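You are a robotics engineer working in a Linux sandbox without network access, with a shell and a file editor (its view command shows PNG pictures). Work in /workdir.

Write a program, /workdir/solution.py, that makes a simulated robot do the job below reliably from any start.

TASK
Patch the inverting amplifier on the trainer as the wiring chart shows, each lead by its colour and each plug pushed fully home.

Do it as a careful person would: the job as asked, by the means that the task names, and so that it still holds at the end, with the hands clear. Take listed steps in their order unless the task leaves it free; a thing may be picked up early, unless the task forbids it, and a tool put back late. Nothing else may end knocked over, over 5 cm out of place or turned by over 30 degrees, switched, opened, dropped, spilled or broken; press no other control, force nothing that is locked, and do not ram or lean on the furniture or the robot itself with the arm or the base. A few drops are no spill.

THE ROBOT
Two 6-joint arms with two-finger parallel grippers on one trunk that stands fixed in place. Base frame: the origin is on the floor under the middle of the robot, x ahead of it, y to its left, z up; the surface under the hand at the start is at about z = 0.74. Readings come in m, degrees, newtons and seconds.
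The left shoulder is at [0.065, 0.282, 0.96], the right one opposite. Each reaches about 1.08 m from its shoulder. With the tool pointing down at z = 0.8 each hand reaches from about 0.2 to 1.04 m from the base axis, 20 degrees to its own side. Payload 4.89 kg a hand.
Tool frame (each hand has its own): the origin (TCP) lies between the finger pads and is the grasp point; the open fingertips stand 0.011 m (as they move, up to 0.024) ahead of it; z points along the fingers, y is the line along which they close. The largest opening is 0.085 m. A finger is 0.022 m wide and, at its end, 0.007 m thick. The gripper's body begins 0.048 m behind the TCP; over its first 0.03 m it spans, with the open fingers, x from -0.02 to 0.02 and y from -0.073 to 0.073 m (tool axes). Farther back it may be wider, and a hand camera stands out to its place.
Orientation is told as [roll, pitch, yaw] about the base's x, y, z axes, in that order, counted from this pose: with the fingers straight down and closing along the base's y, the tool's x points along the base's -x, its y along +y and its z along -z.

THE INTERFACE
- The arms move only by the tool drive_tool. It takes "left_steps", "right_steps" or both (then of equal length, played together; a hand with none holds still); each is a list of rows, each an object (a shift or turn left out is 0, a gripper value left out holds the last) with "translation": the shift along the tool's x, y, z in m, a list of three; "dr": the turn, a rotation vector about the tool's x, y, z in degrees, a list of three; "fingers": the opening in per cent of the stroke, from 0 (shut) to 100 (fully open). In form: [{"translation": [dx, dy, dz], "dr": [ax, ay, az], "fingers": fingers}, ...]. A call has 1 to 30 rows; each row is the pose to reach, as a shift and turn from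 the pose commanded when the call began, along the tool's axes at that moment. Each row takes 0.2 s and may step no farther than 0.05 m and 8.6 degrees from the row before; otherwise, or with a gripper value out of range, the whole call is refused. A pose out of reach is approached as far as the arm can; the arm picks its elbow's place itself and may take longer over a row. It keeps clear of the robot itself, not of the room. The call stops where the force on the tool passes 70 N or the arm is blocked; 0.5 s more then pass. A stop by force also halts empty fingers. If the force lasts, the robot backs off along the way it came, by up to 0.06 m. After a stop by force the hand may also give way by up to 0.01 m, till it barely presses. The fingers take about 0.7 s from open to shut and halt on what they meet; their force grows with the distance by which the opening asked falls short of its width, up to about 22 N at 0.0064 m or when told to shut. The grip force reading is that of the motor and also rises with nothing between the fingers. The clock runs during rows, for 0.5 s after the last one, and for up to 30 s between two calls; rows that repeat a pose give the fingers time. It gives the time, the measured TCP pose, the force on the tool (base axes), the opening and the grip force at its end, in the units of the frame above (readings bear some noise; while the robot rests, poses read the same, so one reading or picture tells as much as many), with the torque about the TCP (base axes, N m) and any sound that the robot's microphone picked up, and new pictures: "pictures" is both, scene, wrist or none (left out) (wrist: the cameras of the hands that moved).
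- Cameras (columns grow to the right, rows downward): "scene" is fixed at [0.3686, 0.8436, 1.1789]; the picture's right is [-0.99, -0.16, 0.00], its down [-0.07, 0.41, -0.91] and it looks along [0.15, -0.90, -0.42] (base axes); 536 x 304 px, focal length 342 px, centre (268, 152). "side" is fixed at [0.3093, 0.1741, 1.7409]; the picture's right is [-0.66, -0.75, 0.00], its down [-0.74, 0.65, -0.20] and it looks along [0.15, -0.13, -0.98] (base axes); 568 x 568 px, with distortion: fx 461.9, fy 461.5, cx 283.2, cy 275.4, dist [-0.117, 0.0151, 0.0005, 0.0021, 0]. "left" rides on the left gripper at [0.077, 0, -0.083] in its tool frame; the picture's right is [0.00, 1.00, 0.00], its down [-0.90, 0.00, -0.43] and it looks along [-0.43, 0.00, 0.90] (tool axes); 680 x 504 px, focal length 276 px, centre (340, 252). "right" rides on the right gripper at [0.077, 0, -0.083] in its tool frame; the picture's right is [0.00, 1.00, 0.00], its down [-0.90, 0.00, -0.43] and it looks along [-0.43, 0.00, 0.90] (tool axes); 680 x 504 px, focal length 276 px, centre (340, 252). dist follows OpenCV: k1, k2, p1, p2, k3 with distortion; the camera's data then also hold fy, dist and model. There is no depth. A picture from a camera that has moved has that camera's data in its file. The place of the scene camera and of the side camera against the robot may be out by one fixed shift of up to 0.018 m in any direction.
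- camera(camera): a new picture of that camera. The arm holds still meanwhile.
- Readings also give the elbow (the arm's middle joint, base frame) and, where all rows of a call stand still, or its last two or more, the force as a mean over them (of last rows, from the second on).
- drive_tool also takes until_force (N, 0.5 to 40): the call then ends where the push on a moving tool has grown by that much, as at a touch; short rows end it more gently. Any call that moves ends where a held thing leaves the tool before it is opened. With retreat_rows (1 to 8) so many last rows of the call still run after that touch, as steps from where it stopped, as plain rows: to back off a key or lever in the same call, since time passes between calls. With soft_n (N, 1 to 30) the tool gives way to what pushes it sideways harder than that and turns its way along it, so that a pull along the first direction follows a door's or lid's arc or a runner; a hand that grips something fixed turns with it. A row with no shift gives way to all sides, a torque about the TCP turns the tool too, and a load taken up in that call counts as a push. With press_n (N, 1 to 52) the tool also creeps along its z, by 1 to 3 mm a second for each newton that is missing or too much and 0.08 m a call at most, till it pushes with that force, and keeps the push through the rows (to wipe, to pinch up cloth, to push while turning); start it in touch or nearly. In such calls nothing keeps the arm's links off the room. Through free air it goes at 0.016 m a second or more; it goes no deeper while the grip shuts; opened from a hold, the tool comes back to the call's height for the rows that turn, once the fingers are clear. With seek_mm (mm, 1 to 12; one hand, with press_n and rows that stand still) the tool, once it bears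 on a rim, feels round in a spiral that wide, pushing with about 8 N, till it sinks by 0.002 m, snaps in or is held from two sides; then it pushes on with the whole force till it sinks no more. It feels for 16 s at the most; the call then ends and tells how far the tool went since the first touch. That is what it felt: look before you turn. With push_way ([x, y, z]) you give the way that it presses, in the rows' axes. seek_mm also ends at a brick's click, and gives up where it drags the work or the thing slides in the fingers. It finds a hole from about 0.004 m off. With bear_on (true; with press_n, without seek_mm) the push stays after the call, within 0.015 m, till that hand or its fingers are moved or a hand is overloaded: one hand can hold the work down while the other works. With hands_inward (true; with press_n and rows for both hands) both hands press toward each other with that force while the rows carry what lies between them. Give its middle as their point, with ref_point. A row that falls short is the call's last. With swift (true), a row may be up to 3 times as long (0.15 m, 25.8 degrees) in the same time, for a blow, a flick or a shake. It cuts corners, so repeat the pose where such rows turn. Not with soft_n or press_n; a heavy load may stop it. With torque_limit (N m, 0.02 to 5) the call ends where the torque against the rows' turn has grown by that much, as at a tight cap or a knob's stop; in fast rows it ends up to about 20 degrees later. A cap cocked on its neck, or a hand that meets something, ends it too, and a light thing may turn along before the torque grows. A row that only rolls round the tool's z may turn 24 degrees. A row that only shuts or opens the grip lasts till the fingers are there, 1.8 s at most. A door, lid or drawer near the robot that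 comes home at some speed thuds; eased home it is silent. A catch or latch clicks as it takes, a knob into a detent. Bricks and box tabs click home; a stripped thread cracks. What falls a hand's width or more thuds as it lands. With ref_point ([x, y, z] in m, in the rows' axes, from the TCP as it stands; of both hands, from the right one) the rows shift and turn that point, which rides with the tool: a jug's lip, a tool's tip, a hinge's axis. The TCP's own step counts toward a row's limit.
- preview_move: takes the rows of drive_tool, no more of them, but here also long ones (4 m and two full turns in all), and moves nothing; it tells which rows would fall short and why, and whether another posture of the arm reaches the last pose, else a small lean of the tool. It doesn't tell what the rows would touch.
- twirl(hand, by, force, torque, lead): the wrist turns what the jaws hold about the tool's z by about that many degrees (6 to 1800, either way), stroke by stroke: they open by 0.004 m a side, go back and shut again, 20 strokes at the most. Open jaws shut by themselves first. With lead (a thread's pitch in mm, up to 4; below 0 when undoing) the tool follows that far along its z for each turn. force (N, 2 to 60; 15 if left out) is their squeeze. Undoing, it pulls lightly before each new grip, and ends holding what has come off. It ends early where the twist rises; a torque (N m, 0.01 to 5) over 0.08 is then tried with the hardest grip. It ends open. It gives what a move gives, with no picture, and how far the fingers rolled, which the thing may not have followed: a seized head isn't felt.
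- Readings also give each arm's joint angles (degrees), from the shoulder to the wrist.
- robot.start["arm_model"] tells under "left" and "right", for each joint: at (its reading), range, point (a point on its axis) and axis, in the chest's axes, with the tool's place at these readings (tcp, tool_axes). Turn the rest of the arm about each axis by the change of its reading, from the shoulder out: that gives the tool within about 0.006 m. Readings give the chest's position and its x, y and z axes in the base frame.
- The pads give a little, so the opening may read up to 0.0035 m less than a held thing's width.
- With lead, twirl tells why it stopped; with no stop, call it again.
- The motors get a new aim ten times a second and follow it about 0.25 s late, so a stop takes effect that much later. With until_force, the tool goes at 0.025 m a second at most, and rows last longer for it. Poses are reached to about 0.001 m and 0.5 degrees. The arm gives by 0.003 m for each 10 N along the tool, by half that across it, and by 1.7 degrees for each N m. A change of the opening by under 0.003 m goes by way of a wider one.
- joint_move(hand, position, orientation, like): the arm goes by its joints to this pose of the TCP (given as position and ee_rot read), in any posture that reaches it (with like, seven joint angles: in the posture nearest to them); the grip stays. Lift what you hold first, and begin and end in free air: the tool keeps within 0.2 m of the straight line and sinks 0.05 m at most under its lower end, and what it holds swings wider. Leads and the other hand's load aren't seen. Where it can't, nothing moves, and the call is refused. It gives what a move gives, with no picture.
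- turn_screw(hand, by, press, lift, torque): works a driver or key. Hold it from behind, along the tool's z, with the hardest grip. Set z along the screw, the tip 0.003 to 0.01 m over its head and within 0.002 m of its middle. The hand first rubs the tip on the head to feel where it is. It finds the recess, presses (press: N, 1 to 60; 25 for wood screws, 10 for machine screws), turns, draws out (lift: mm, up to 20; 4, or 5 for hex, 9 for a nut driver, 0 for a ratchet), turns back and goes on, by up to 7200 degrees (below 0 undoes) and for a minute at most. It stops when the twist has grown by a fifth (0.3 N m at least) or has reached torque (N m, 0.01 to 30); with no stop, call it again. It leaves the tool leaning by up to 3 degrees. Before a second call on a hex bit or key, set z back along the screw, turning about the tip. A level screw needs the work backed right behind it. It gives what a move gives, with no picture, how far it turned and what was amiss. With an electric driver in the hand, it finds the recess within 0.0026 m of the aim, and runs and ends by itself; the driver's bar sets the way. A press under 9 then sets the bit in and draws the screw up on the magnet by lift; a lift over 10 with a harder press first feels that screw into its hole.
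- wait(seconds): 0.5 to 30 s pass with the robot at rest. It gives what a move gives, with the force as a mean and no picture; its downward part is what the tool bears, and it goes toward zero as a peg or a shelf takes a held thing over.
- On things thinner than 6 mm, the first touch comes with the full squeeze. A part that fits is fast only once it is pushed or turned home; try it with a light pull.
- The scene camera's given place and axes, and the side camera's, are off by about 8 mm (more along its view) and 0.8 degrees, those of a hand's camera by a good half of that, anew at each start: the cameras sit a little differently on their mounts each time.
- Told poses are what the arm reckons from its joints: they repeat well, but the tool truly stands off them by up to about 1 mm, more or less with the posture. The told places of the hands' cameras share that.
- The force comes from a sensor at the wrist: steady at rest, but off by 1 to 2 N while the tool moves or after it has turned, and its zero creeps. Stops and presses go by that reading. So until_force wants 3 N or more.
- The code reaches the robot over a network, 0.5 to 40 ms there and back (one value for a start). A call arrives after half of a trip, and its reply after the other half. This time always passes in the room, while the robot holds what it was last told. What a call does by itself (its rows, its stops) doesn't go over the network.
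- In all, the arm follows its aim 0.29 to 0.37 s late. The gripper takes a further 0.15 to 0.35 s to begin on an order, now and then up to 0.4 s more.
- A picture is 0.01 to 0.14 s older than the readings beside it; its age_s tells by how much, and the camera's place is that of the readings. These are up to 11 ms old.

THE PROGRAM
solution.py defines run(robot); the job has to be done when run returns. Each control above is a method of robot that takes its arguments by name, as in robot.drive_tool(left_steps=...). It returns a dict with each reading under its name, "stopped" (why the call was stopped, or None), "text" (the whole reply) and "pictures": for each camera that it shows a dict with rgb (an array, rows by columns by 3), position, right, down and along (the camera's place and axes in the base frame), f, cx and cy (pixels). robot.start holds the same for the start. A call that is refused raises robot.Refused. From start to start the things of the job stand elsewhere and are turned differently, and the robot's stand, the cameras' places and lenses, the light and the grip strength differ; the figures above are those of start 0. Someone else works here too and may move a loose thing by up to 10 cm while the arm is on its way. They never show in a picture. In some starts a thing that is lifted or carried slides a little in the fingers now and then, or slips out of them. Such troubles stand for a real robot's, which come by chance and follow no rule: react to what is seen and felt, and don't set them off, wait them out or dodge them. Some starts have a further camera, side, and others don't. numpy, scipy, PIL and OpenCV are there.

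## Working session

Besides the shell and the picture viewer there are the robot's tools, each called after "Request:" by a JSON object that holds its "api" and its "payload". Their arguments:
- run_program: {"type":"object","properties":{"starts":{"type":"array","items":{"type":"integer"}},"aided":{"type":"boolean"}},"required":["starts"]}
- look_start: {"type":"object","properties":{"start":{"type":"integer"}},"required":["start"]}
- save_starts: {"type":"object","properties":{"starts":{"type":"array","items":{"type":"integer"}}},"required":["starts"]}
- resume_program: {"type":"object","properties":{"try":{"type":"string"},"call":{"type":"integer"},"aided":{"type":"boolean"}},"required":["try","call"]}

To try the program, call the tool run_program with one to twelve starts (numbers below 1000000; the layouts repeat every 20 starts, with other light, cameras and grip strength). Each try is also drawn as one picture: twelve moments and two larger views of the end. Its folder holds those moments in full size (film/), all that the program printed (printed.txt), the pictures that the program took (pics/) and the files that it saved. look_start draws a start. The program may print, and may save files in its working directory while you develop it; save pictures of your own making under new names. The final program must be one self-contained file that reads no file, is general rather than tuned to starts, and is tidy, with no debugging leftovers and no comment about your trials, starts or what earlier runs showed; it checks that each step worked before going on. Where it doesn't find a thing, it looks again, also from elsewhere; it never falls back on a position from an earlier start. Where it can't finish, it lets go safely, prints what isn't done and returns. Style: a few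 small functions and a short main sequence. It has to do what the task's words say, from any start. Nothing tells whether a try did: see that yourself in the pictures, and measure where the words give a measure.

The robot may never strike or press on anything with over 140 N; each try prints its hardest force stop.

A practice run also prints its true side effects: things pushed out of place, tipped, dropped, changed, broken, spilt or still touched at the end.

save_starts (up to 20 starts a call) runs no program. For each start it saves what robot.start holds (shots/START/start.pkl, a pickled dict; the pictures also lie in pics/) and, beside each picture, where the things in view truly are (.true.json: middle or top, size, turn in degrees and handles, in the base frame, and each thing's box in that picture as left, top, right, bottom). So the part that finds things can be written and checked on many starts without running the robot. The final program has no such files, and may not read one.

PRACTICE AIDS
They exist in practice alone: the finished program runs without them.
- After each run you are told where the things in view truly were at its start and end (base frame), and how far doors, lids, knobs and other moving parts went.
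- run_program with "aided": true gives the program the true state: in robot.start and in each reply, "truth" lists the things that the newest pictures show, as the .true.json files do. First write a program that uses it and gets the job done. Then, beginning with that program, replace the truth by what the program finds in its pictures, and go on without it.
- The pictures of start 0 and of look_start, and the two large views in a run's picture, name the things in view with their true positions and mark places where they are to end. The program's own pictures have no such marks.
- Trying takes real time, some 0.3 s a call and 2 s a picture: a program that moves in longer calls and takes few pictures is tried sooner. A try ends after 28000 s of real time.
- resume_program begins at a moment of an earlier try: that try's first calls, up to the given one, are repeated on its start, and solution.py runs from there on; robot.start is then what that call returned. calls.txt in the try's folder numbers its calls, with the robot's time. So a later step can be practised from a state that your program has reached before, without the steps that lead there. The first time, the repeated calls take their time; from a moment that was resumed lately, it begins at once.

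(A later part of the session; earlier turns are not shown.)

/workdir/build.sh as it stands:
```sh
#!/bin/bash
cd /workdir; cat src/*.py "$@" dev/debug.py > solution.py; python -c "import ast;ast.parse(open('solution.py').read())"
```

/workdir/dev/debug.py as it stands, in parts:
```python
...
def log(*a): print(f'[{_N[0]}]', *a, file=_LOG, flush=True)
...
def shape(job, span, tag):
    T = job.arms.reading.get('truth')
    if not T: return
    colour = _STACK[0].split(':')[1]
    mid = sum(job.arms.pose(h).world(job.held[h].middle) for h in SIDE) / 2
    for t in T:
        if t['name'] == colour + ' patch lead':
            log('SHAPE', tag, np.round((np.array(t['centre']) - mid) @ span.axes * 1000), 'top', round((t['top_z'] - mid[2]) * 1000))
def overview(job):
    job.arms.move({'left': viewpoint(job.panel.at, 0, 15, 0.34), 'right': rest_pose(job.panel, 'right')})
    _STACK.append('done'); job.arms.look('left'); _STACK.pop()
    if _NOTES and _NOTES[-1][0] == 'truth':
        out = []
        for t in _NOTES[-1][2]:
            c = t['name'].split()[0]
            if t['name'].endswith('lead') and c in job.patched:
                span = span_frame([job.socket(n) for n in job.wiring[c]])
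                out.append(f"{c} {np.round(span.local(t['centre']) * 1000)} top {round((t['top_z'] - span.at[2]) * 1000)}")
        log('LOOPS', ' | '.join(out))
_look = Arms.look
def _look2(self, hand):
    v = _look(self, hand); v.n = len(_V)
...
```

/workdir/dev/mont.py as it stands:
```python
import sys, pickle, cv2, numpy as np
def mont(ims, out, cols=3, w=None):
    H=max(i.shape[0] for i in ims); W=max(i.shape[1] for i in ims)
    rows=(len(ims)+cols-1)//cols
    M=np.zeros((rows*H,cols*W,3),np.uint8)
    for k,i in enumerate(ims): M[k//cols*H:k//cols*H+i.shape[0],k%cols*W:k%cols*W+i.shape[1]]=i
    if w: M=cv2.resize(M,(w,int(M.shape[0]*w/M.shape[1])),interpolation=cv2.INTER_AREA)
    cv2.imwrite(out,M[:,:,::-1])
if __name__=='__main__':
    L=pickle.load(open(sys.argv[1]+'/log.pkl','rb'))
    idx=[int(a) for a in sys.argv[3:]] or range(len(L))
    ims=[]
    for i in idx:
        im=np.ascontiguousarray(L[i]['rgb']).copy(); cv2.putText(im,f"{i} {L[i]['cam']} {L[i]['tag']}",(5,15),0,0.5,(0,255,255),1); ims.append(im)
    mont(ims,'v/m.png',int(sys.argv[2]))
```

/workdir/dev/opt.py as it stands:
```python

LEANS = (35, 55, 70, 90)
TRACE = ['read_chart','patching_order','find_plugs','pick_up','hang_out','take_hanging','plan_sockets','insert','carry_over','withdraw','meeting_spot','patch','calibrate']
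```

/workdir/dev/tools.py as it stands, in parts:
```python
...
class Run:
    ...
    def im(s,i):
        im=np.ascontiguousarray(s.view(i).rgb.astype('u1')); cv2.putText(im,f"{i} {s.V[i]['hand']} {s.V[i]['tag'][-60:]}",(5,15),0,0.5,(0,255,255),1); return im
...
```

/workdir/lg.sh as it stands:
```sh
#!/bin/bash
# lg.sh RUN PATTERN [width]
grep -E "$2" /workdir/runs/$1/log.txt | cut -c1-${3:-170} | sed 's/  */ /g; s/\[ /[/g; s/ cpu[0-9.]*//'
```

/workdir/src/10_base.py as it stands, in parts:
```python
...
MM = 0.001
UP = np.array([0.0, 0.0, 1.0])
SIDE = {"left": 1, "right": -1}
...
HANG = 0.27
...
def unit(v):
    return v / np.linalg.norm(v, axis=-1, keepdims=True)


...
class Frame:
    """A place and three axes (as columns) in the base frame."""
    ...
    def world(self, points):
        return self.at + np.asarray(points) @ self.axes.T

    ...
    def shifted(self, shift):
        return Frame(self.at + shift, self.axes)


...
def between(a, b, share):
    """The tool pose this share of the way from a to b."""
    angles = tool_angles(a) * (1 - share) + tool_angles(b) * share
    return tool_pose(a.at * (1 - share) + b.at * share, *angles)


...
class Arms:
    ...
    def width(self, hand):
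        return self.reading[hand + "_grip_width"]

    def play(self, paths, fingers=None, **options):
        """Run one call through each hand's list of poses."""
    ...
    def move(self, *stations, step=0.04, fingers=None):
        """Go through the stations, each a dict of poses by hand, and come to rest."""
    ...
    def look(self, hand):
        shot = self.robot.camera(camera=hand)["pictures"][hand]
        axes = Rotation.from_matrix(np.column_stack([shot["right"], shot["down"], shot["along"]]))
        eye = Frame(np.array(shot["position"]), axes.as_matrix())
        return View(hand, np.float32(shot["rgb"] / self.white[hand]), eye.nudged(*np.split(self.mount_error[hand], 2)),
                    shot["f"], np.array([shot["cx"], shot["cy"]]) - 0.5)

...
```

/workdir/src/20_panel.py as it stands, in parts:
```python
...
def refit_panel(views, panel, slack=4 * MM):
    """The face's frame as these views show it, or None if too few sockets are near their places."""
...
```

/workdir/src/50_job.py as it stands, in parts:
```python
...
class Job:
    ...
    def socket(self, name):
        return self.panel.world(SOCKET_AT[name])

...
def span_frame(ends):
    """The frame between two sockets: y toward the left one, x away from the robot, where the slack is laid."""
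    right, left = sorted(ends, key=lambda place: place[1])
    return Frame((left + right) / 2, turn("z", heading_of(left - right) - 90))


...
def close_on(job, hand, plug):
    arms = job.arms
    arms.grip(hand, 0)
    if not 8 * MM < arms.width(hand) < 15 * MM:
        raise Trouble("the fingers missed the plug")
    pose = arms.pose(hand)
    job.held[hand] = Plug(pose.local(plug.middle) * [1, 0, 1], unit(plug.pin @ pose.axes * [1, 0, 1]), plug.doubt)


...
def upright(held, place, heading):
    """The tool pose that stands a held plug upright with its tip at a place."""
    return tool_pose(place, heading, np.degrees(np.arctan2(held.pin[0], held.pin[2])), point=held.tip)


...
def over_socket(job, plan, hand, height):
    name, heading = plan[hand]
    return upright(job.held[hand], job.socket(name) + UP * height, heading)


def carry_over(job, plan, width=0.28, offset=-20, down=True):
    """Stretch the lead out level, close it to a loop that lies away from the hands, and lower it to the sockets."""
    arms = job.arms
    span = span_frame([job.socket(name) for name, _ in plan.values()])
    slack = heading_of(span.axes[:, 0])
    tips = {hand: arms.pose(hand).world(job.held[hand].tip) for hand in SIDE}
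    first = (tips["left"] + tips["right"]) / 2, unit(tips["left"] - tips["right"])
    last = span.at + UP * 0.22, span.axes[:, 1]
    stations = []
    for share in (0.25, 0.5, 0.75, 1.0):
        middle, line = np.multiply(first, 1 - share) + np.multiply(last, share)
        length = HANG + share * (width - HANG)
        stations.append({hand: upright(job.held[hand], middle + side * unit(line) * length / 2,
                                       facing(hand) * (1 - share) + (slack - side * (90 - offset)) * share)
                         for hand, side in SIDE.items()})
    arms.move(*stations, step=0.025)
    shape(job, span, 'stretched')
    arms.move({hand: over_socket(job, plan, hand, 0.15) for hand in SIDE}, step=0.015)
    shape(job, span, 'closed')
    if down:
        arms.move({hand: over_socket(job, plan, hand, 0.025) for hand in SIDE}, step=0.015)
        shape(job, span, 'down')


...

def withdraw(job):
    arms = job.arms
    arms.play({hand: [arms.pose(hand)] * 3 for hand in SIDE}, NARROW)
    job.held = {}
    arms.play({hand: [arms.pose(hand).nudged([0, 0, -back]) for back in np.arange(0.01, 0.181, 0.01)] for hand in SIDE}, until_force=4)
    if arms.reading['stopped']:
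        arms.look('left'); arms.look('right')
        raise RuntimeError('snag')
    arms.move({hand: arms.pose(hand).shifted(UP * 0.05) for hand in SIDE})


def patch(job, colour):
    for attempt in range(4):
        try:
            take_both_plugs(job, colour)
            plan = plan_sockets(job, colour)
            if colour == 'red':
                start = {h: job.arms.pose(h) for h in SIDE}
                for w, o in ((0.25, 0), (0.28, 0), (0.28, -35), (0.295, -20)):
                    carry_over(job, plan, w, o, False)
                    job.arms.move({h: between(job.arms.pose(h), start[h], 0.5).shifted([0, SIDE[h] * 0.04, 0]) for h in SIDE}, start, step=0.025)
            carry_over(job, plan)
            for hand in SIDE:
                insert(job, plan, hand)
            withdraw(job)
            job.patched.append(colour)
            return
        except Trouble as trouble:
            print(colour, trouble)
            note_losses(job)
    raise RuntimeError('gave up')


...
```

```bash
cd /workdir; python - <<'E'
p='src/50_job.py'; s=open(p).read()
a=s.index("def carry_over"); b=s.index("def withdraw(")
s=s[:a]+'''def carry_over(job, plan, tip=45, down=True):
    """Stretch the lead out, close it to a loop that sags away from the hands, and lower it to the sockets."""
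    arms = job.arms
    span = span_frame([job.socket(name) for name, _ in plan.values()])
    middle = np.array([np.clip(span.at[0], 0.42, 0.5), span.at[1], span.at[2] + 0.27])
    tipped = Rotation.from_rotvec(span.axes[:, 1] * tip, degrees=True).as_matrix()

    def spread(width):
        poses = {hand: upright(job.held[hand], span.axes[:, 1] * side * width / 2, plan[hand][1])
                 for hand, side in SIDE.items()}
        return {hand: Frame(middle + tipped @ pose.at, tipped @ pose.axes) for hand, pose in poses.items()}

    def swung(share):
        poses = {hand: between(arms.pose(hand), pose, share) for hand, pose in spread(0.28).items()}
        left, right = (poses[hand].world(job.held[hand].middle) for hand in SIDE)
        lack = unit(left - right) * (HANG + 0.015 * share) - (left - right)
        return {hand: poses[hand].shifted(side * lack / 2) for hand, side in SIDE.items()}

    arms.move(*map(swung, (0.25, 0.5, 0.75, 1.0)), step=0.025)
    shape(job, span, 'stretched')
    arms.move(spread(0.14), {hand: over_socket(job, plan, hand, 0.16) for hand in SIDE}, step=0.015)
    shape(job, span, 'closed %d' % tip)
    if down:
        arms.move({hand: over_socket(job, plan, hand, 0.06) for hand in SIDE}, step=0.015)
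        arms.play({hand: [over_socket(job, plan, hand, 0.025)] * 2 for hand in SIDE}, until_force=6)
        shape(job, span, 'down')


def insert(job, plan, hand):
    arms = job.arms
    panel = refit_panel([arms.look(hand)], job.panel)
    log('refit', (panel.at - job.panel.at) * 1000)
    job.panel = panel
    pose = over_socket(job, plan, hand, 0.003)
    arms.move({hand: pose}, step=0.01)
    free = arms.force(hand)
    arms.play({hand: [arms.pose(hand)] * 2}, press_n=10, seek_mm=5, push_way=(-UP @ pose.axes).tolist())
    curve = []
    for i in range(30):
        depth = (job.socket(plan[hand][0]) - arms.pose(hand).world(job.held[hand].tip))[2]
        force = (arms.force(hand) - free)[2]
        curve.append('%.1f:%.0f%s%s' % (depth * 1000, force, true_gap(job, plan[hand][0]), 's' * ('heard' in arms.reading)))
        if force > 32 or depth > 0.021:
            break
        arms.play({hand: [arms.pose(hand).shifted(-UP * 0.002)] * 2})
    log('CURVE', plan[hand][0], arms.width(hand), ' '.join(curve))
    arms.play({hand: [arms.pose(hand).shifted(UP * force / 2200)] * 2})


'''+s[b:]
a=s.index("            if colour == 'red':"); b=s.index("            carry_over(job, plan)\n")
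s=s[:a]+s[b:]
s=s.replace("< 15 * MM","< 16 * MM")
open(p,'w').write(s)
p='dev/debug.py'; s=open(p).read()
s=s.replace("def overview(job):","""def true_gap(job, name):
    for t in job.arms.reading.get('truth', []):
        if 'plug' in t['name'] and np.linalg.norm((t['centre'] - job.socket(name))[:2]) < 0.008 and t['centre'][2] < 0.83:
            return '(%d)' % round((t['centre'][2] - 0.8) * 1000)
    return ''
def overview(job):""")
s=s.replace("""        log('LOOPS', ' | '.join(out))""","""        log('LOOPS', ' | '.join(out))
        job.arms.reading['truth'] = _NOTES[-1][2]
        log('GAPS', ''.join(true_gap(job, n) for c in job.patched for n in job.wiring[c]))""")
open(p,'w').write(s)
E
./build.sh dev/opt.py
```

```text
(no output)
```

Request:
{"api": "run_program", "payload": {"starts": [1,2,5,7], "aided": true}}

```text
start 1: the program ran to its end; ended at 206 s after 113 calls; force stops 0; side effects: tr blue lead a is still touched; picture: runs/013_start1/film.png
truly, at the start (base frame, m): red patch lead middle [0.61, -0.15, 0.742]; red patch plug middle [0.638, -0.051, 0.745], turned 67.0 degrees; red patch plug middle [0.674, -0.069, 0.745], turned 65.0 degrees; blue patch lead middle [0.439, 0.466, 0.742]; blue patch plug middle [0.414, 0.366, 0.745], turned 97.0 degrees; blue patch plug middle [0.454, 0.364, 0.745], turned 82.0 degrees; black patch lead middle [0.555, 0.494, 0.742]; black patch plug middle [0.5, 0.407, 0.745], turned 59.0 degrees; black patch plug middle [0.538, 0.393, 0.745], turned 77.0 degrees; yellow patch lead middle [0.387, 0.521, 0.742]; yellow patch plug middle [0.325, 0.439, 0.745], turned 73.0 degrees; yellow patch plug middle [0.361, 0.422, 0.745], turned 58.0 degrees; green patch lead middle [0.433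, -0.204, 0.742]; green patch plug middle [0.435, -0.103, 0.745], turned 65.0 degrees; green patch plug middle [0.474, -0.109, 0.745], turned 90.0 degrees; orange patch lead middle [0.617, 0.474, 0.742]
truly, at the end (base frame, m): red patch lead middle [0.46, 0.194, 0.87]; red patch plug middle [0.505, 0.249, 0.801], turned -116.0 degrees; red patch plug middle [0.49, 0.126, 0.8], turned 54.0 degrees; blue patch lead middle [0.457, 0.439, 1.111]; blue patch plug middle [0.444, 0.47, 1.201], turned 100.0 degrees; blue patch plug middle [0.448, 0.434, 0.933], turned -94.0 degrees; black patch lead middle [0.555, 0.494, 0.742]; black patch plug middle [0.5, 0.407, 0.745], turned 59.0 degrees; black patch plug middle [0.538, 0.393, 0.745], turned 77.0 degrees; yellow patch lead middle [0.387, 0.521, 0.742]; yellow patch plug middle [0.325, 0.439, 0.745], turned 73.0 degrees; yellow patch plug middle [0.361, 0.422, 0.745], turned 58.0 degrees; green patch lead middle [0.433, -0.204, 0.742]; green patch plug middle [0.435, -0.103, 0.745], turned 65.0 degrees; green patch plug middle [0.474, -0.109, 0.745], turned 90.0 degrees; orange patch lead middle [0.617, 0.474, 0.742]
blue the right hand fell short of its aim
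blue the right hand fell short of its aim
blue the right hand fell short of its aim
blue the right hand fell short of its aim
RuntimeError: gave up

start 2: the program ran to its end; ended at 502 s after 265 calls; force stops 0; side effects: tr purple lead a is still touched; tr purple lead b is still touched; picture: runs/013_start2/film.png
truly, at the start (base frame, m): red patch lead middle [0.555, -0.341, 0.742]; red patch plug middle [0.531, -0.241, 0.745], turned 96.0 degrees; red patch plug middle [0.571, -0.239, 0.745], turned 95.0 degrees; blue patch lead middle [0.436, 0.41, 0.742]; blue patch plug middle [0.416, 0.309, 0.745], turned 100.0 degrees; blue patch plug middle [0.456, 0.309, 0.745], turned 85.0 degrees; black patch lead middle [0.507, 0.374, 0.742]; black patch plug middle [0.496, 0.272, 0.745], turned 84.0 degrees; black patch plug middle [0.536, 0.275, 0.745], turned 103.0 degrees; yellow patch lead middle [0.287, 0.401, 0.742]; yellow patch plug middle [0.323, 0.304, 0.745], turned 138.0 degrees; yellow patch plug middle [0.357, 0.325, 0.745], turned 130.0 degrees; green patch lead middle [0.468, -0.321, 0.742]; green patch plug middle [0.441, -0.221, 0.745], turned 85.0 degrees; green patch plug middle [0.481, -0.219, 0.745], turned 101.0 degrees; orange patch lead middle [0.566, 0.407, 0.742]
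truly, at the end (base frame, m): red patch lead middle [0.616, 0.087, 0.809]; red patch plug middle [0.566, 0.03, 0.8], turned 52.0 degrees; red patch plug middle [0.578, 0.154, 0.8], turned -65.0 degrees; blue patch lead middle [0.593, 0.079, 0.831]; blue patch plug middle [0.533, 0.159, 0.8], turned 132.0 degrees; blue patch plug middle [0.562, -0.015, 0.8], turned -110.0 degrees; black patch lead middle [0.476, 0.094, 0.819]; black patch plug middle [0.545, 0.077, 0.8], turned -11.0 degrees; black patch plug middle [0.488, 0.163, 0.8], turned 153.0 degrees; yellow patch lead middle [0.287, 0.401, 0.742]; yellow patch plug middle [0.323, 0.304, 0.745], turned 138.0 degrees; yellow patch plug middle [0.357, 0.325, 0.745], turned 130.0 degrees; green patch lead middle [0.468, -0.321, 0.742]; green patch plug middle [0.441, -0.221, 0.745], turned 85.0 degrees; green patch plug middle [0.481, -0.219, 0.745], turned 101.0 degrees; orange patch lead middle [0.566, 0.407, 0.742]
black the right hand fell short of its aim
black the right hand fell short of its aim
black the right hand fell short of its aim
purple the left hand fell short of its aim
purple the left hand fell short of its aim
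purple the left hand fell short of its aim
purple the left hand fell short of its aim
RuntimeError: gave up

start 5: the program ran to its end; ended at 393 s after 217 calls; force stops 0; side effects: tr black lead a is still touched; tr black lead b is still touched; picture: runs/013_start5/film.png
truly, at the start (base frame, m): red patch lead middle [0.64, -0.324, 0.742]; red patch plug middle [0.622, -0.223, 0.745], turned 92.0 degrees; red patch plug middle [0.662, -0.224, 0.745], turned 91.0 degrees; blue patch lead middle [0.483, 0.352, 0.744]; blue patch plug middle [0.499, 0.253, 0.745], turned -165.0 degrees; blue patch plug middle [0.537, 0.261, 0.745], turned 149.0 degrees; black patch lead middle [0.609, 0.389, 0.742]; black patch plug middle [0.586, 0.288, 0.745], turned 78.0 degrees; black patch plug middle [0.626, 0.287, 0.745], turned 96.0 degrees; yellow patch lead middle [0.425, 0.369, 0.743]; yellow patch plug middle [0.391, 0.27, 0.745], turned 98.0 degrees; yellow patch plug middle [0.427, 0.27, 0.745], turned -101.0 degrees; green patch lead middle [0.583, -0.306, 0.742]; green patch plug middle [0.548, -0.209, 0.745], turned 89.0 degrees; green patch plug middle [0.588, -0.203, 0.745], turned 106.0 degrees; orange patch lead middle [0.675, 0.399, 0.742]
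truly, at the end (base frame, m): red patch lead middle [0.583, 0.078, 0.832]; red patch plug middle [0.63, 0.141, 0.8], turned -104.0 degrees; red patch plug middle [0.63, 0.016, 0.8], turned 58.0 degrees; blue patch lead middle [0.578, 0.044, 0.866]; blue patch plug middle [0.63, -0.029, 0.8], turned -55.0 degrees; blue patch plug middle [0.585, 0.14, 0.8], turned 137.0 degrees; black patch lead middle [0.549, 0.158, 1.1]; black patch plug middle [0.44, 0.245, 1.052], turned 68.0 degrees; black patch plug middle [0.607, 0.043, 1.108], turned -69.0 degrees; yellow patch lead middle [0.47, 0.352, 0.742]; yellow patch plug middle [0.391, 0.269, 0.745], turned 56.0 degrees; yellow patch plug middle [0.453, 0.259, 0.745], turned -56.0 degrees; green patch lead middle [0.583, -0.306, 0.742]; green patch plug middle [0.548, -0.209, 0.745], turned 89.0 degrees; green patch plug middle [0.588, -0.203, 0.745], turned 106.0 degrees; orange patch lead middle [0.675, 0.399, 0.742]
blue no plug is seen hanging
black the fingers missed the plug
black the left hand fell short of its aim
black the left hand fell short of its aim
black the left hand fell short of its aim
RuntimeError: gave up

start 7: the program ran to its end; ended at 362 s after 200 calls; force stops 0; side effects: tr black lead a is still touched; tr black lead b is still touched; picture: runs/013_start7/film.png
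truly, at the start (base frame, m): red patch lead middle [0.649, -0.374, 0.743]; red patch plug middle [0.7, -0.287, 0.745], turned -132.0 degrees; red patch plug middle [0.723, -0.302, 0.745], turned 64.0 degrees; blue patch lead middle [0.539, 0.313, 0.742]; blue patch plug middle [0.554, 0.211, 0.745], turned 119.0 degrees; blue patch plug middle [0.591, 0.224, 0.745], turned 105.0 degrees; black patch lead middle [0.639, 0.339, 0.742]; black patch plug middle [0.641, 0.236, 0.745], turned 92.0 degrees; black patch plug middle [0.68, 0.244, 0.745], turned 110.0 degrees; yellow patch lead middle [0.432, 0.297, 0.742]; yellow patch plug middle [0.456, 0.197, 0.745], turned 140.0 degrees; yellow patch plug middle [0.492, 0.214, 0.745], turned 126.0 degrees; green patch lead middle [0.623, -0.365, 0.744]; green patch plug middle [0.603, -0.272, 0.745], turned 110.0 degrees; green patch plug middle [0.646, -0.258, 0.745], turned 99.0 degrees; orange patch lead middle [0.761, 0.34, 0.742]
truly, at the end (base frame, m): red patch lead middle [0.656, 0.049, 0.831]; red patch plug middle [0.7, 0.111, 0.8], turned -146.0 degrees; red patch plug middle [0.709, -0.014, 0.8], turned 66.0 degrees; blue patch lead middle [0.652, 0.01, 0.861]; blue patch plug middle [0.712, -0.059, 0.8], turned -50.0 degrees; blue patch plug middle [0.656, 0.107, 0.8], turned 138.0 degrees; black patch lead middle [0.56, 0.137, 1.116]; black patch plug middle [0.639, 0.054, 1.139], turned -33.0 degrees; black patch plug middle [0.472, 0.217, 1.017], turned 147.0 degrees; yellow patch lead middle [0.432, 0.297, 0.742]; yellow patch plug middle [0.456, 0.197, 0.745], turned 140.0 degrees; yellow patch plug middle [0.492, 0.214, 0.745], turned 126.0 degrees; green patch lead middle [0.622, -0.383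, 0.742]; green patch plug middle [0.606, -0.275, 0.745], turned 83.0 degrees; green patch plug middle [0.647, -0.291, 0.745], turned 163.0 degrees; orange patch lead middle [0.761, 0.34, 0.742]
black the left hand fell short of its aim
black the left hand fell short of its aim
black the left hand fell short of its aim
black the left hand fell short of its aim
RuntimeError: gave up
```

```bash
cd /workdir; for r in runs/013*; do echo $r; ./lg.sh $(basename $r) "SHAPE down|> patch |CHANGE|! |real|pick " | tr '\n' ';'; echo; done
```

```text
runs/013_start1
[38] > patch [., red];[41] pick right 35 0.018647000257499793;[64] SHAPE down [-35. 1. 68.] top 105;[94] > patch [., blue];[97] pick left 35 0.027601028236473514;[107] ! take_hanging Trouble('the right hand fell short of its aim');[109] ! take_hanging Trouble('the right hand fell short of its aim');[111] ! take_hanging Trouble('the right hand fell short of its aim');[113] ! take_hanging Trouble('the right hand fell short of its aim');[113] ! patch RuntimeError('gave up');[113] real 193 10;
runs/013_start2
[38] > patch [., red];[41] pick right 35 0.023835386445916026;[62] INHAND right CHANGE ax/lat/face [0.4 0.4 -0.4];[64] SHAPE down [52. 4. 25.] top 46;[89] INHAND right CHANGE ax/lat/face [-2.5 0.5 -0.2];[95] > patch [., blue];[98] pick left 35 0.02585683275205343;[121] SHAPE down [46. -1. 34.] top 51;[132] INHAND left CHANGE ax/lat/face [-1.9 -0.3 0.2];[150] > patch [., black];[153] pick left 35 0.024857782043660313;[175] INHAND left CHANGE ax/lat/face [-15.7 -15.7 -3.7];[187] ! carry_over Trouble('the right hand fell short of its aim');[188] ! carry_over Trouble('the right hand fell short of its aim');[189] ! carry_over Trouble('the right hand fell short of its aim');[193] SHAPE down [-33. 4. -1.] top 44;[216] INHAND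 right CHANGE ax/lat/face [-0.4 1.4 -0.6];[218] INHAND right CHANGE ax/lat/face [-3.5 1.2 -0.6];[225] > patch [., purple];[228] pick right 90 0.015638858112559828;[262] ! carry_over Trouble('the left hand fell short of its aim');[263] ! carry_over Trouble('the left hand fell short of its aim');[264] ! carry_over Trouble('the left hand fell short of its aim');[265] ! carry_over Trouble('the left hand fell short of its aim');[265] ! patch RuntimeError('gave up');[265] real 595 20;
runs/013_start5
[38] > patch [., red];[41] pick right 35 0.02330452732447691;[64] SHAPE down [-35. 3. 67.] top 103;[75] INHAND left CHANGE ax/lat/face [0.4 0.2 0.6];[77] INHAND left CHANGE ax/lat/face [-3.5 0.3 0.4];[88] INHAND right CHANGE ax/lat/face [-1.1 -0. -1.2];[94] INHAND right CHANGE ax/lat/face [-3. 0.4 -0.4];[95] INHAND right CHANGE ax/lat/face [-4.8 -0. -0.3];[101] > patch [., blue];[104] pick left 35 0.024446263887034782;[118] ! take_hanging Trouble('no plug is seen hanging');[133] SHAPE down [-32. -3. 55.] top 80;[144] INHAND left CHANGE ax/lat/face [-2.2 0.4 0.5];[147] INHAND left CHANGE ax/lat/face [-3.9 -0.5 0. ];[158] INHAND right CHANGE ax/lat/face [-1.2 0.4 -1. ];[159] INHAND right CHANGE ax/lat/face [-3.4 0.2 -1.4];[168] > patch [., black];[171] pick left 35 0.025298968834829044;[193] INHAND left CHANGE ax/lat/face [-17.9 16.2 -10.9];[203] ! take_hanging Trouble('the fingers missed the plug');[215] ! carry_over Trouble('the left hand fell short of its aim');[216] ! carry_over Trouble('the left hand fell short of its aim');[217] ! carry_over Trouble('the left hand fell short of its aim');[217] ! patch RuntimeError('gave up');[217] real 409 16;
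runs/013_start7
[38] > patch [., red];[41] pick right 35 0.02564658757162057;[49] INHAND right CHANGE ax/lat/face [0.3 0.7 -0.6];[64] SHAPE down [-18. 3. 82.] top 137;[77] INHAND left CHANGE ax/lat/face [-2.3 0.1 1.9];[79] INHAND left CHANGE ax/lat/face [-4.3 0. 1.6];[91] INHAND right CHANGE ax/lat/face [-1.7 0.5 -0.8];[93] INHAND right CHANGE ax/lat/face [-4.1 0.3 -0.6];[100] > patch [., blue];[103] pick left 35 0.023292818518823054;[126] SHAPE down [-32. -4. 56.] top 79;[150] INHAND right CHANGE ax/lat/face [-0.7 0. 0.3];[152] INHAND right CHANGE ax/lat/face [-3. 0.2 0.3];[156] INHAND right CHANGE ax/lat/face [-4.7 -0.4 0.3];[160] > patch [., black];[163] pick left 35 0.023973695497708423;[180] INHAND left CHANGE ax/lat/face [1.4 -0.4 1.8];[197] ! carry_over Trouble('the left hand fell short of its aim');[198] ! carry_over Trouble('the left hand fell short of its aim');[199] ! carry_over Trouble('the left hand fell short of its aim');[200] ! carry_over Trouble('the left hand fell short of its aim');[200] ! patch RuntimeError('gave up');[200] real 383 17;
```

```bash
cd /workdir; for r in runs/013*; do echo $r; ./lg.sh $(basename $r) "CURVE" 600 | sed -E 's/ [0-9]\.[0-9]:[-0-9]*\([0-9]*\)s?//2g' | cut -d' ' -f3-;  ./lg.sh $(basename $r) "SHAPE stre" | tr '\n' ';'; grep -o "out of reach.*" $r/log.txt | cut -c48-190 | awk 'NR==1||NR==4'; done
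```

```text
runs/013_start1
+12 V 0.015 16.2:-2(0)s 16.2:3(0) 16.4:8(0) 16.5:11(0) 16.6:17(0) 16.7:23(0) 16.8:28(0) 17.0:34(0)
V+ 0.0109 14.7:1(1)s 14.7:4(1) 15.1:7(1) 16.1:9(0) 16.2:13(0) 16.2:17(0) 16.3:21(0) 16.2:24(0) 16.1:28(0) 16.2:31(0) 16.3:35(0)
[61] SHAPE stretched [28. -2. 26.] top 33;: 'row 15 (row 15: the arm would meet the other arm; short by 0.025 m and 1.0 degrees)'}
: 'row 1 (row 1: the arm would meet the other arm; short by 0.019 m and 0.0 degrees)'}
runs/013_start2
+12 V 0.0112 14.7:1(3) 14.7:5(3) 15.4:8(2) 17.0:8(0)s 17.4:12(0) 17.4:17(0) 17.4:22(0) 17.6:28(0) 17.6:33(0)
V+ 0.0108 15.5:-0(1)s 15.6:2(1) 15.6:7(1) 16.2:10(0) 16.3:14(0) 16.3:18(0) 16.3:22(0) 16.4:26(0) 17.1:29(0) 17.5:31(0) 19.4:33(0)
-12 V 0.0108 16.8:-0(1)s 16.9:3(1) 16.9:8(1) 17.3:12(0) 17.2:15(0) 17.2:19(0) 17.3:24(0) 17.6:29(0) 18.6:33(0)
V- 0.0112 16.4:-0(1)s 16.5:3(1) 16.5:7(1) 16.8:12(0) 16.9:16(0) 16.9:21(0) 16.8:25(0) 17.0:30(0) 17.3:34(0)
0 V 0.0108 16.6:0(4) 16.6:6(4) 16.7:10(4) 18.9:10(2) 20.3:12(0)s 20.4:15(0) 20.4:20(0) 20.5:25(0) 20.4:30(0) 20.4:35(0)
IN+ 0.0144 14.8:0(2)s 14.8:5(2) 15.6:8(1) 16.4:10(0) 16.4:15(0) 16.5:20(0) 16.5:24(0) 17.2:27(0) 18.1:29(0) 20.3:29(0) 20.3:34(0)
[61] SHAPE stretched [33. 0. 22.] top 30;[118] SHAPE stretched [35. 1. 21.] top 30;[190] SHAPE stretched [19. 3. 31.] top 40;: 'row 16 (row 16: joint 3 at its end (1 is at the shoulder); short by 0.014 m and 4.0 degrees)'}
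: 'row 2 (row 2: joint 3 at its end (1 is at the shoulder); short by 0.003 m and 1.0 degrees)'}
runs/013_start5
+12 V 0.0148 8.1:-0(4) 10.8:6(1)s 12.3:7(0) 12.4:12(0) 12.4:16(0) 13.6:18(0) 15.4:18(0) 17.0:20(0) 19.2:20(0) 20.3:21(0) 20.4:26(0) 20.3:31(0) 20.3:33(0)
V+ 0.0108 16.0:-0(1)s 16.0:3(1) 16.0:7(1) 17.4:8(0) 17.4:14(0) 17.5:18(0) 17.6:22(0) 17.6:24(0) 18.2:27(0) 19.2:28(0) 21.1:30(0)
-12 V 0.0108 14.8:-0(1)s 14.7:4(1) 15.4:8(1) 16.1:10(0) 16.1:14(0) 16.1:19(0) 16.2:23(0) 16.8:27(0) 18.1:28(0) 19.3:29(0) 19.8:34(0)
V- 0.0148 11.0:1(4) 11.1:5(4) 11.0:9(4) 13.4:8(2) 15.2:8(0)s 15.2:13(0) 15.5:17(0) 15.5:19(0) 17.7:20(0) 20.0:20(0) 21.0:23(0) 20.9:27(0) 21.0:32(0)
[61] SHAPE stretched [27. -1. 25.] top 32;[130] SHAPE stretched [29. 1. 26.] top 34;: 'row 12 (row 12: joint 3 at its end (1 is at the shoulder); short by 0.009 m and 2.0 degrees)'}
runs/013_start7
+12 V 0.0141 13.0:0(4) 13.1:5(4) 13.0:9(4) 13.1:11(4) 16.5:8(0)s 16.9:12(0) 16.9:15(0) 17.4:18(0) 17.5:23(0) 17.8:27(0) 18.6:29(0) 19.8:31(0) 20.5:34(0)
V+ 0.0108 15.3:-0(1)s 15.3:3(1) 15.4:7(1) 16.2:10(0) 16.2:14(0) 16.3:18(0) 16.3:21(0) 16.4:25(0) 17.4:26(0) 19.0:26(0) 19.8:29(0) 19.8:33(0)
-12 V 0.0108 16.0:1(1)s 16.1:4(1) 16.5:8(1) 17.4:10(0) 17.3:12(0) 17.4:17(0) 17.4:22(0) 17.4:26(0) 17.5:30(0) 17.9:33(0)
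V- 0.0147 12.0:-1(1)s 12.0:3(1) 12.3:7(1) 12.9:9(0) 13.1:14(0) 13.1:19(0) 13.2:23(0) 14.0:23(0) 16.3:24(0) 17.1:26(0) 18.7:28(0) 19.4:29(0) 19.9:33(0)
[61] SHAPE stretched [29. -0. 27.] top 34;[123] SHAPE stretched [29. 0. 26.] top 34;: 'row 9 (row 9: joint 3 at its end (1 is at the shoulder); short by 0.016 m and 4.0 degrees)'}
: 'row 1 (row 1: joint 3 at its end (1 is at the shoulder); short by 0.006 m and 2.0 degrees)'}
```

```bash
cd /workdir; cat > /tmp/a.py <<'E'
import re,glob,numpy as np
for f in sorted(glob.glob('runs/01[13]*/log.txt')):
    s=open(f).read()
    for part in s.split('> patch [., ')[1:]:
        c=part.split(']')[0]
        P=lambda t:[(np.array(a.split(),float),np.array(b.split(),float),float(d)) for a,b,d in re.findall(r'P\(\[([^\]]*)\] \[([^\]]*)\] d([0-9.]*)',t)]
        m=re.search(r'pick (\w+) (\d+)',part)
        sv=sorted(P(part[:m.start()]),key=lambda p:p[2])[:2]; pk=P(part[m.end():])[0]
        o=max(sv,key=lambda p:np.linalg.norm(p[0]-pk[0]))
        side=np.sign(np.cross(pk[1],o[0]-pk[0])[2])*(1 if m[1]=='left' else -1)
        sh=re.findall(r'SHAPE down (\[[^\]]*\])',part)
        print(f[5:16],c,m[1],m[2],side,sh)
E
python /tmp/a.py; python -c "import mujoco" ; python - <<'E'
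import sys; sys.path.insert(0,'/workdir/dev')
from tools import *
r=Run('011_start20')
print([(i,r.V[i]['hand'],r.V[i]['call']) for i in range(105,112)])
r5=Run('013_start5'); print([(i,v['call'],v['tag'][-20:]) for i,v in enumerate(r5.V) if 'hanging' in v['tag']])
mont([r.im(109),r.im(110),r.im(111),r.im(125)],'/workdir/v/m.png',2)
E
```

```text
011_start20 red right 35 -1.0 ['[-42.  -1.  21.]']
011_start20 blue left 35 -1.0 ['[-20.  -4.  66.]']
011_start20 black left 35 1.0 ['[37. -2.  1.]']
011_start20 purple right 70 -1.0 []
011_start20 orange left 35 -1.0 ['[ 46. -16.  65.]']
011_start20 green right 35 1.0 ['[57.  3. 38.]']
011_start20 yellow left 35 -1.0 ['[-48.  -5.  53.]']
013_start1/ red right 35 -1.0 ['[-35.   1.  68.]']
013_start1/ blue left 35 1.0 []
013_start2/ red right 35 1.0 ['[52.  4. 25.]']
013_start2/ blue left 35 1.0 ['[46. -1. 34.]']
013_start2/ black left 35 -1.0 ['[-33.   4.  -1.]']
013_start2/ purple right 90 -1.0 []
013_start5/ red right 35 -1.0 ['[-35.   3.  67.]']
013_start5/ blue left 35 -1.0 ['[-32.  -3.  55.]']
013_start5/ black left 35 1.0 []
013_start7/ red right 35 -1.0 ['[-18.   3.  82.]']
013_start7/ blue left 35 -1.0 ['[-32.  -4.  56.]']
013_start7/ black left 35 -1.0 []
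[(105, 'left', 304), (106, 'right', 305), (107, 'left', 307), (108, 'left', 309), (109, 'right', 310), (110, 'right', 312), (111, 'left', 318)]
[(21, 53, 'red/take_hanging:red'), (22, 55, 'red/take_hanging:red'), (23, 57, 'red/take_hanging:red'), (24, 60, 'red/take_hanging:red'), (31, 116, 'ue/take_hanging:blue'), (32, 118, 'ue/take_hanging:blue'), (33, 122, 'ue/take_hanging:blue'), (34, 124, 'ue/take_hanging:blue'), (35, 126, 'ue/take_hanging:blue'), (36, 129, 'ue/take_hanging:blue'), (43, 183, 'k/take_hanging:black'), (44, 185, 'k/take_hanging:black'), (45, 187, 'k/take_hanging:black'), (46, 190, 'k/take_hanging:black'), (48, 197, 'k/take_hanging:black'), (49, 199, 'k/take_hanging:black'), (50, 201, 'k/take_hanging:black'), (51, 207, 'k/take_hanging:black'), (52, 209, 'k/take_hanging:black'), (53, 211, 'k/take_hanging:black'), (54, 214, 'k/take_hanging:black')]
```

View /workdir/v/m.png

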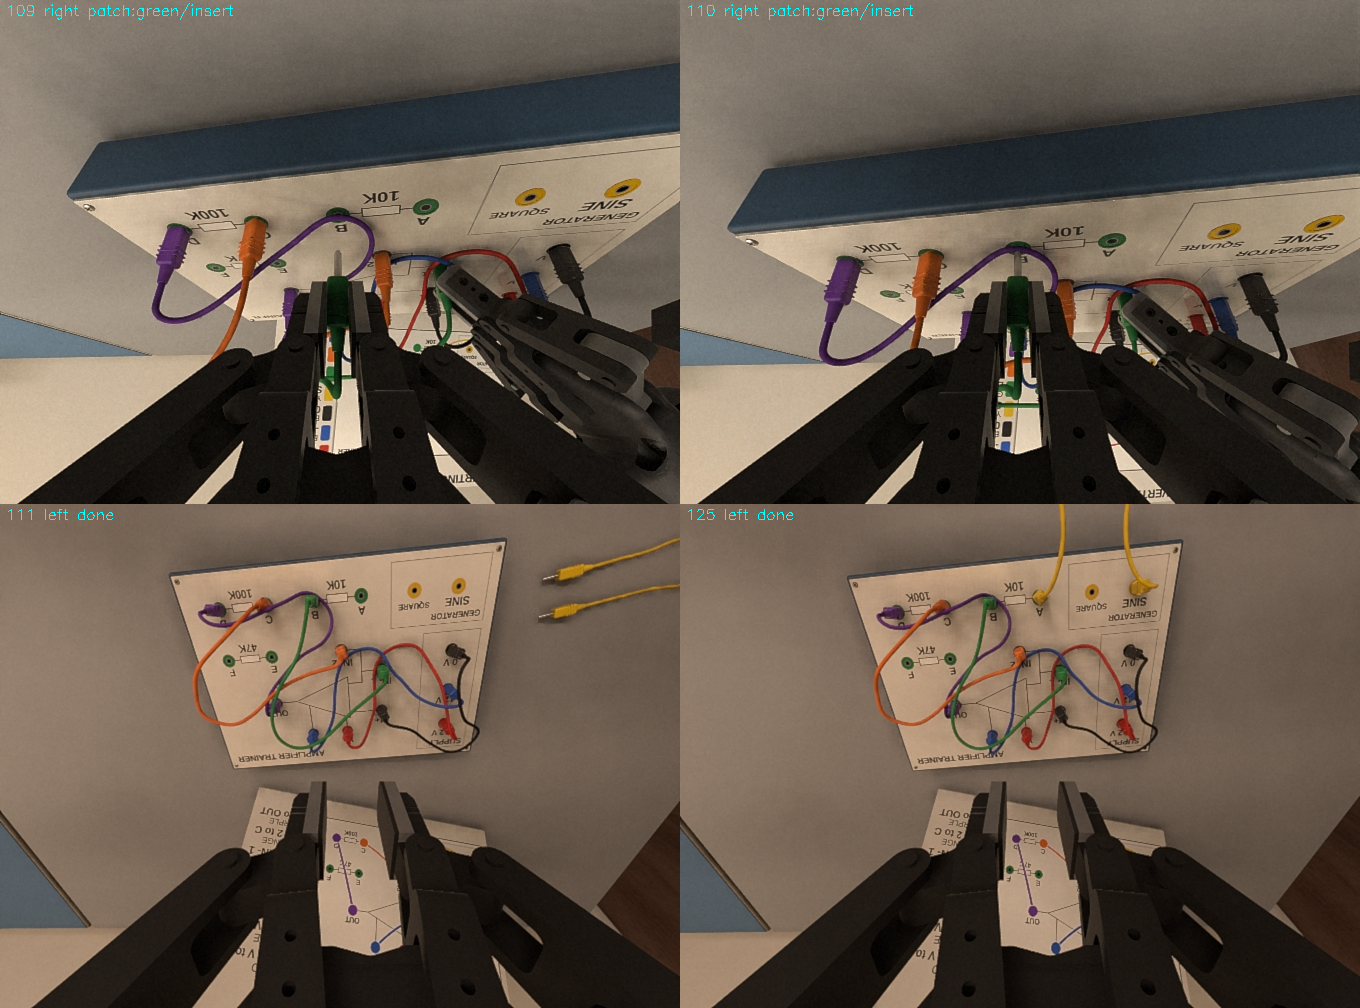

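```bash
cd /workdir; cat >> dev/tools.py <<'E'
    if int(sys.argv[2])>2:
        m=cv2.imread('/workdir/v/m.png'); f=1500/m.shape[1]; cv2.imwrite('/workdir/v/m.png',cv2.resize(m,None,fx=f,fy=f,interpolation=cv2.INTER_AREA))
E
python dev/tools.py 013_start5 3 28 31 32 48 49 50; awk -F'[][]' '$2>=192 && $2<=215' runs/013_start5/log.txt | grep -E "find_plugs \[P|drive.*w0.0[01]|INHAND" | cut -c1-170 | tail -12; python - <<'E'
import sys; sys.path.insert(0,'/workdir/dev')
from tools import *
r=Run('013_start5')
for n in r.notes:
    if n[1] in (31,32,33,48,49,50,51): print(n[1],[(t['centre'],t['tilt']) for t in n[2] if 'plug' in t['name'] and 0.85<t['centre'][2]<1.1])
E
```

```text
[193]   INHAND left CHANGE ax/lat/face [-17.9  16.2 -10.9]
[199] < find_plugs [P([0.6479 0.2983 0.8993] [-0.165 -0.278 -0.946] d0.28)] cpu0.6
[204]   drive t372 r [0.5807, 0.2605, 1.2185] F[0.4, 0.3, -0.2] w0.0108   
[209] < find_plugs [P([0.5948 0.2987 0.937 ] [-0.419 -0.291 -0.86 ] d0.29), P([0.6189 0.2892 0.8977] [ 0.508 -0.233 -0.829] d0.32)] cpu0.5
[213]   drive t387 l [0.5988, 0.3184, 0.9491] F[-5.3, 3.3, -1.0] w0.0101   
[214]   INHAND left new ax/lat/face [ 0.   0.6 -1.1]
[215]   drive t390 l [0.4505, 0.2805, 1.0528] F[-3.6, 2.5, -0.7] w0.0101 | r [0.6266, 0.0491, 1.1402] F[2.4, 2.1, -2.9] w0.0108   {'right hand out of reach, approached as
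31 [([0.568, 0.312, 0.93], 5)]
32 [([0.607, 0.325, 0.93], 5)]
33 [([0.598, 0.321, 0.93], 3)]
48 [([0.602, 0.303, 0.936], 30)]
49 [([0.602, 0.303, 0.936], 30)]
50 [([0.602, 0.303, 0.936], 30)]
51 [([0.593, 0.298, 0.935], 31)]
```

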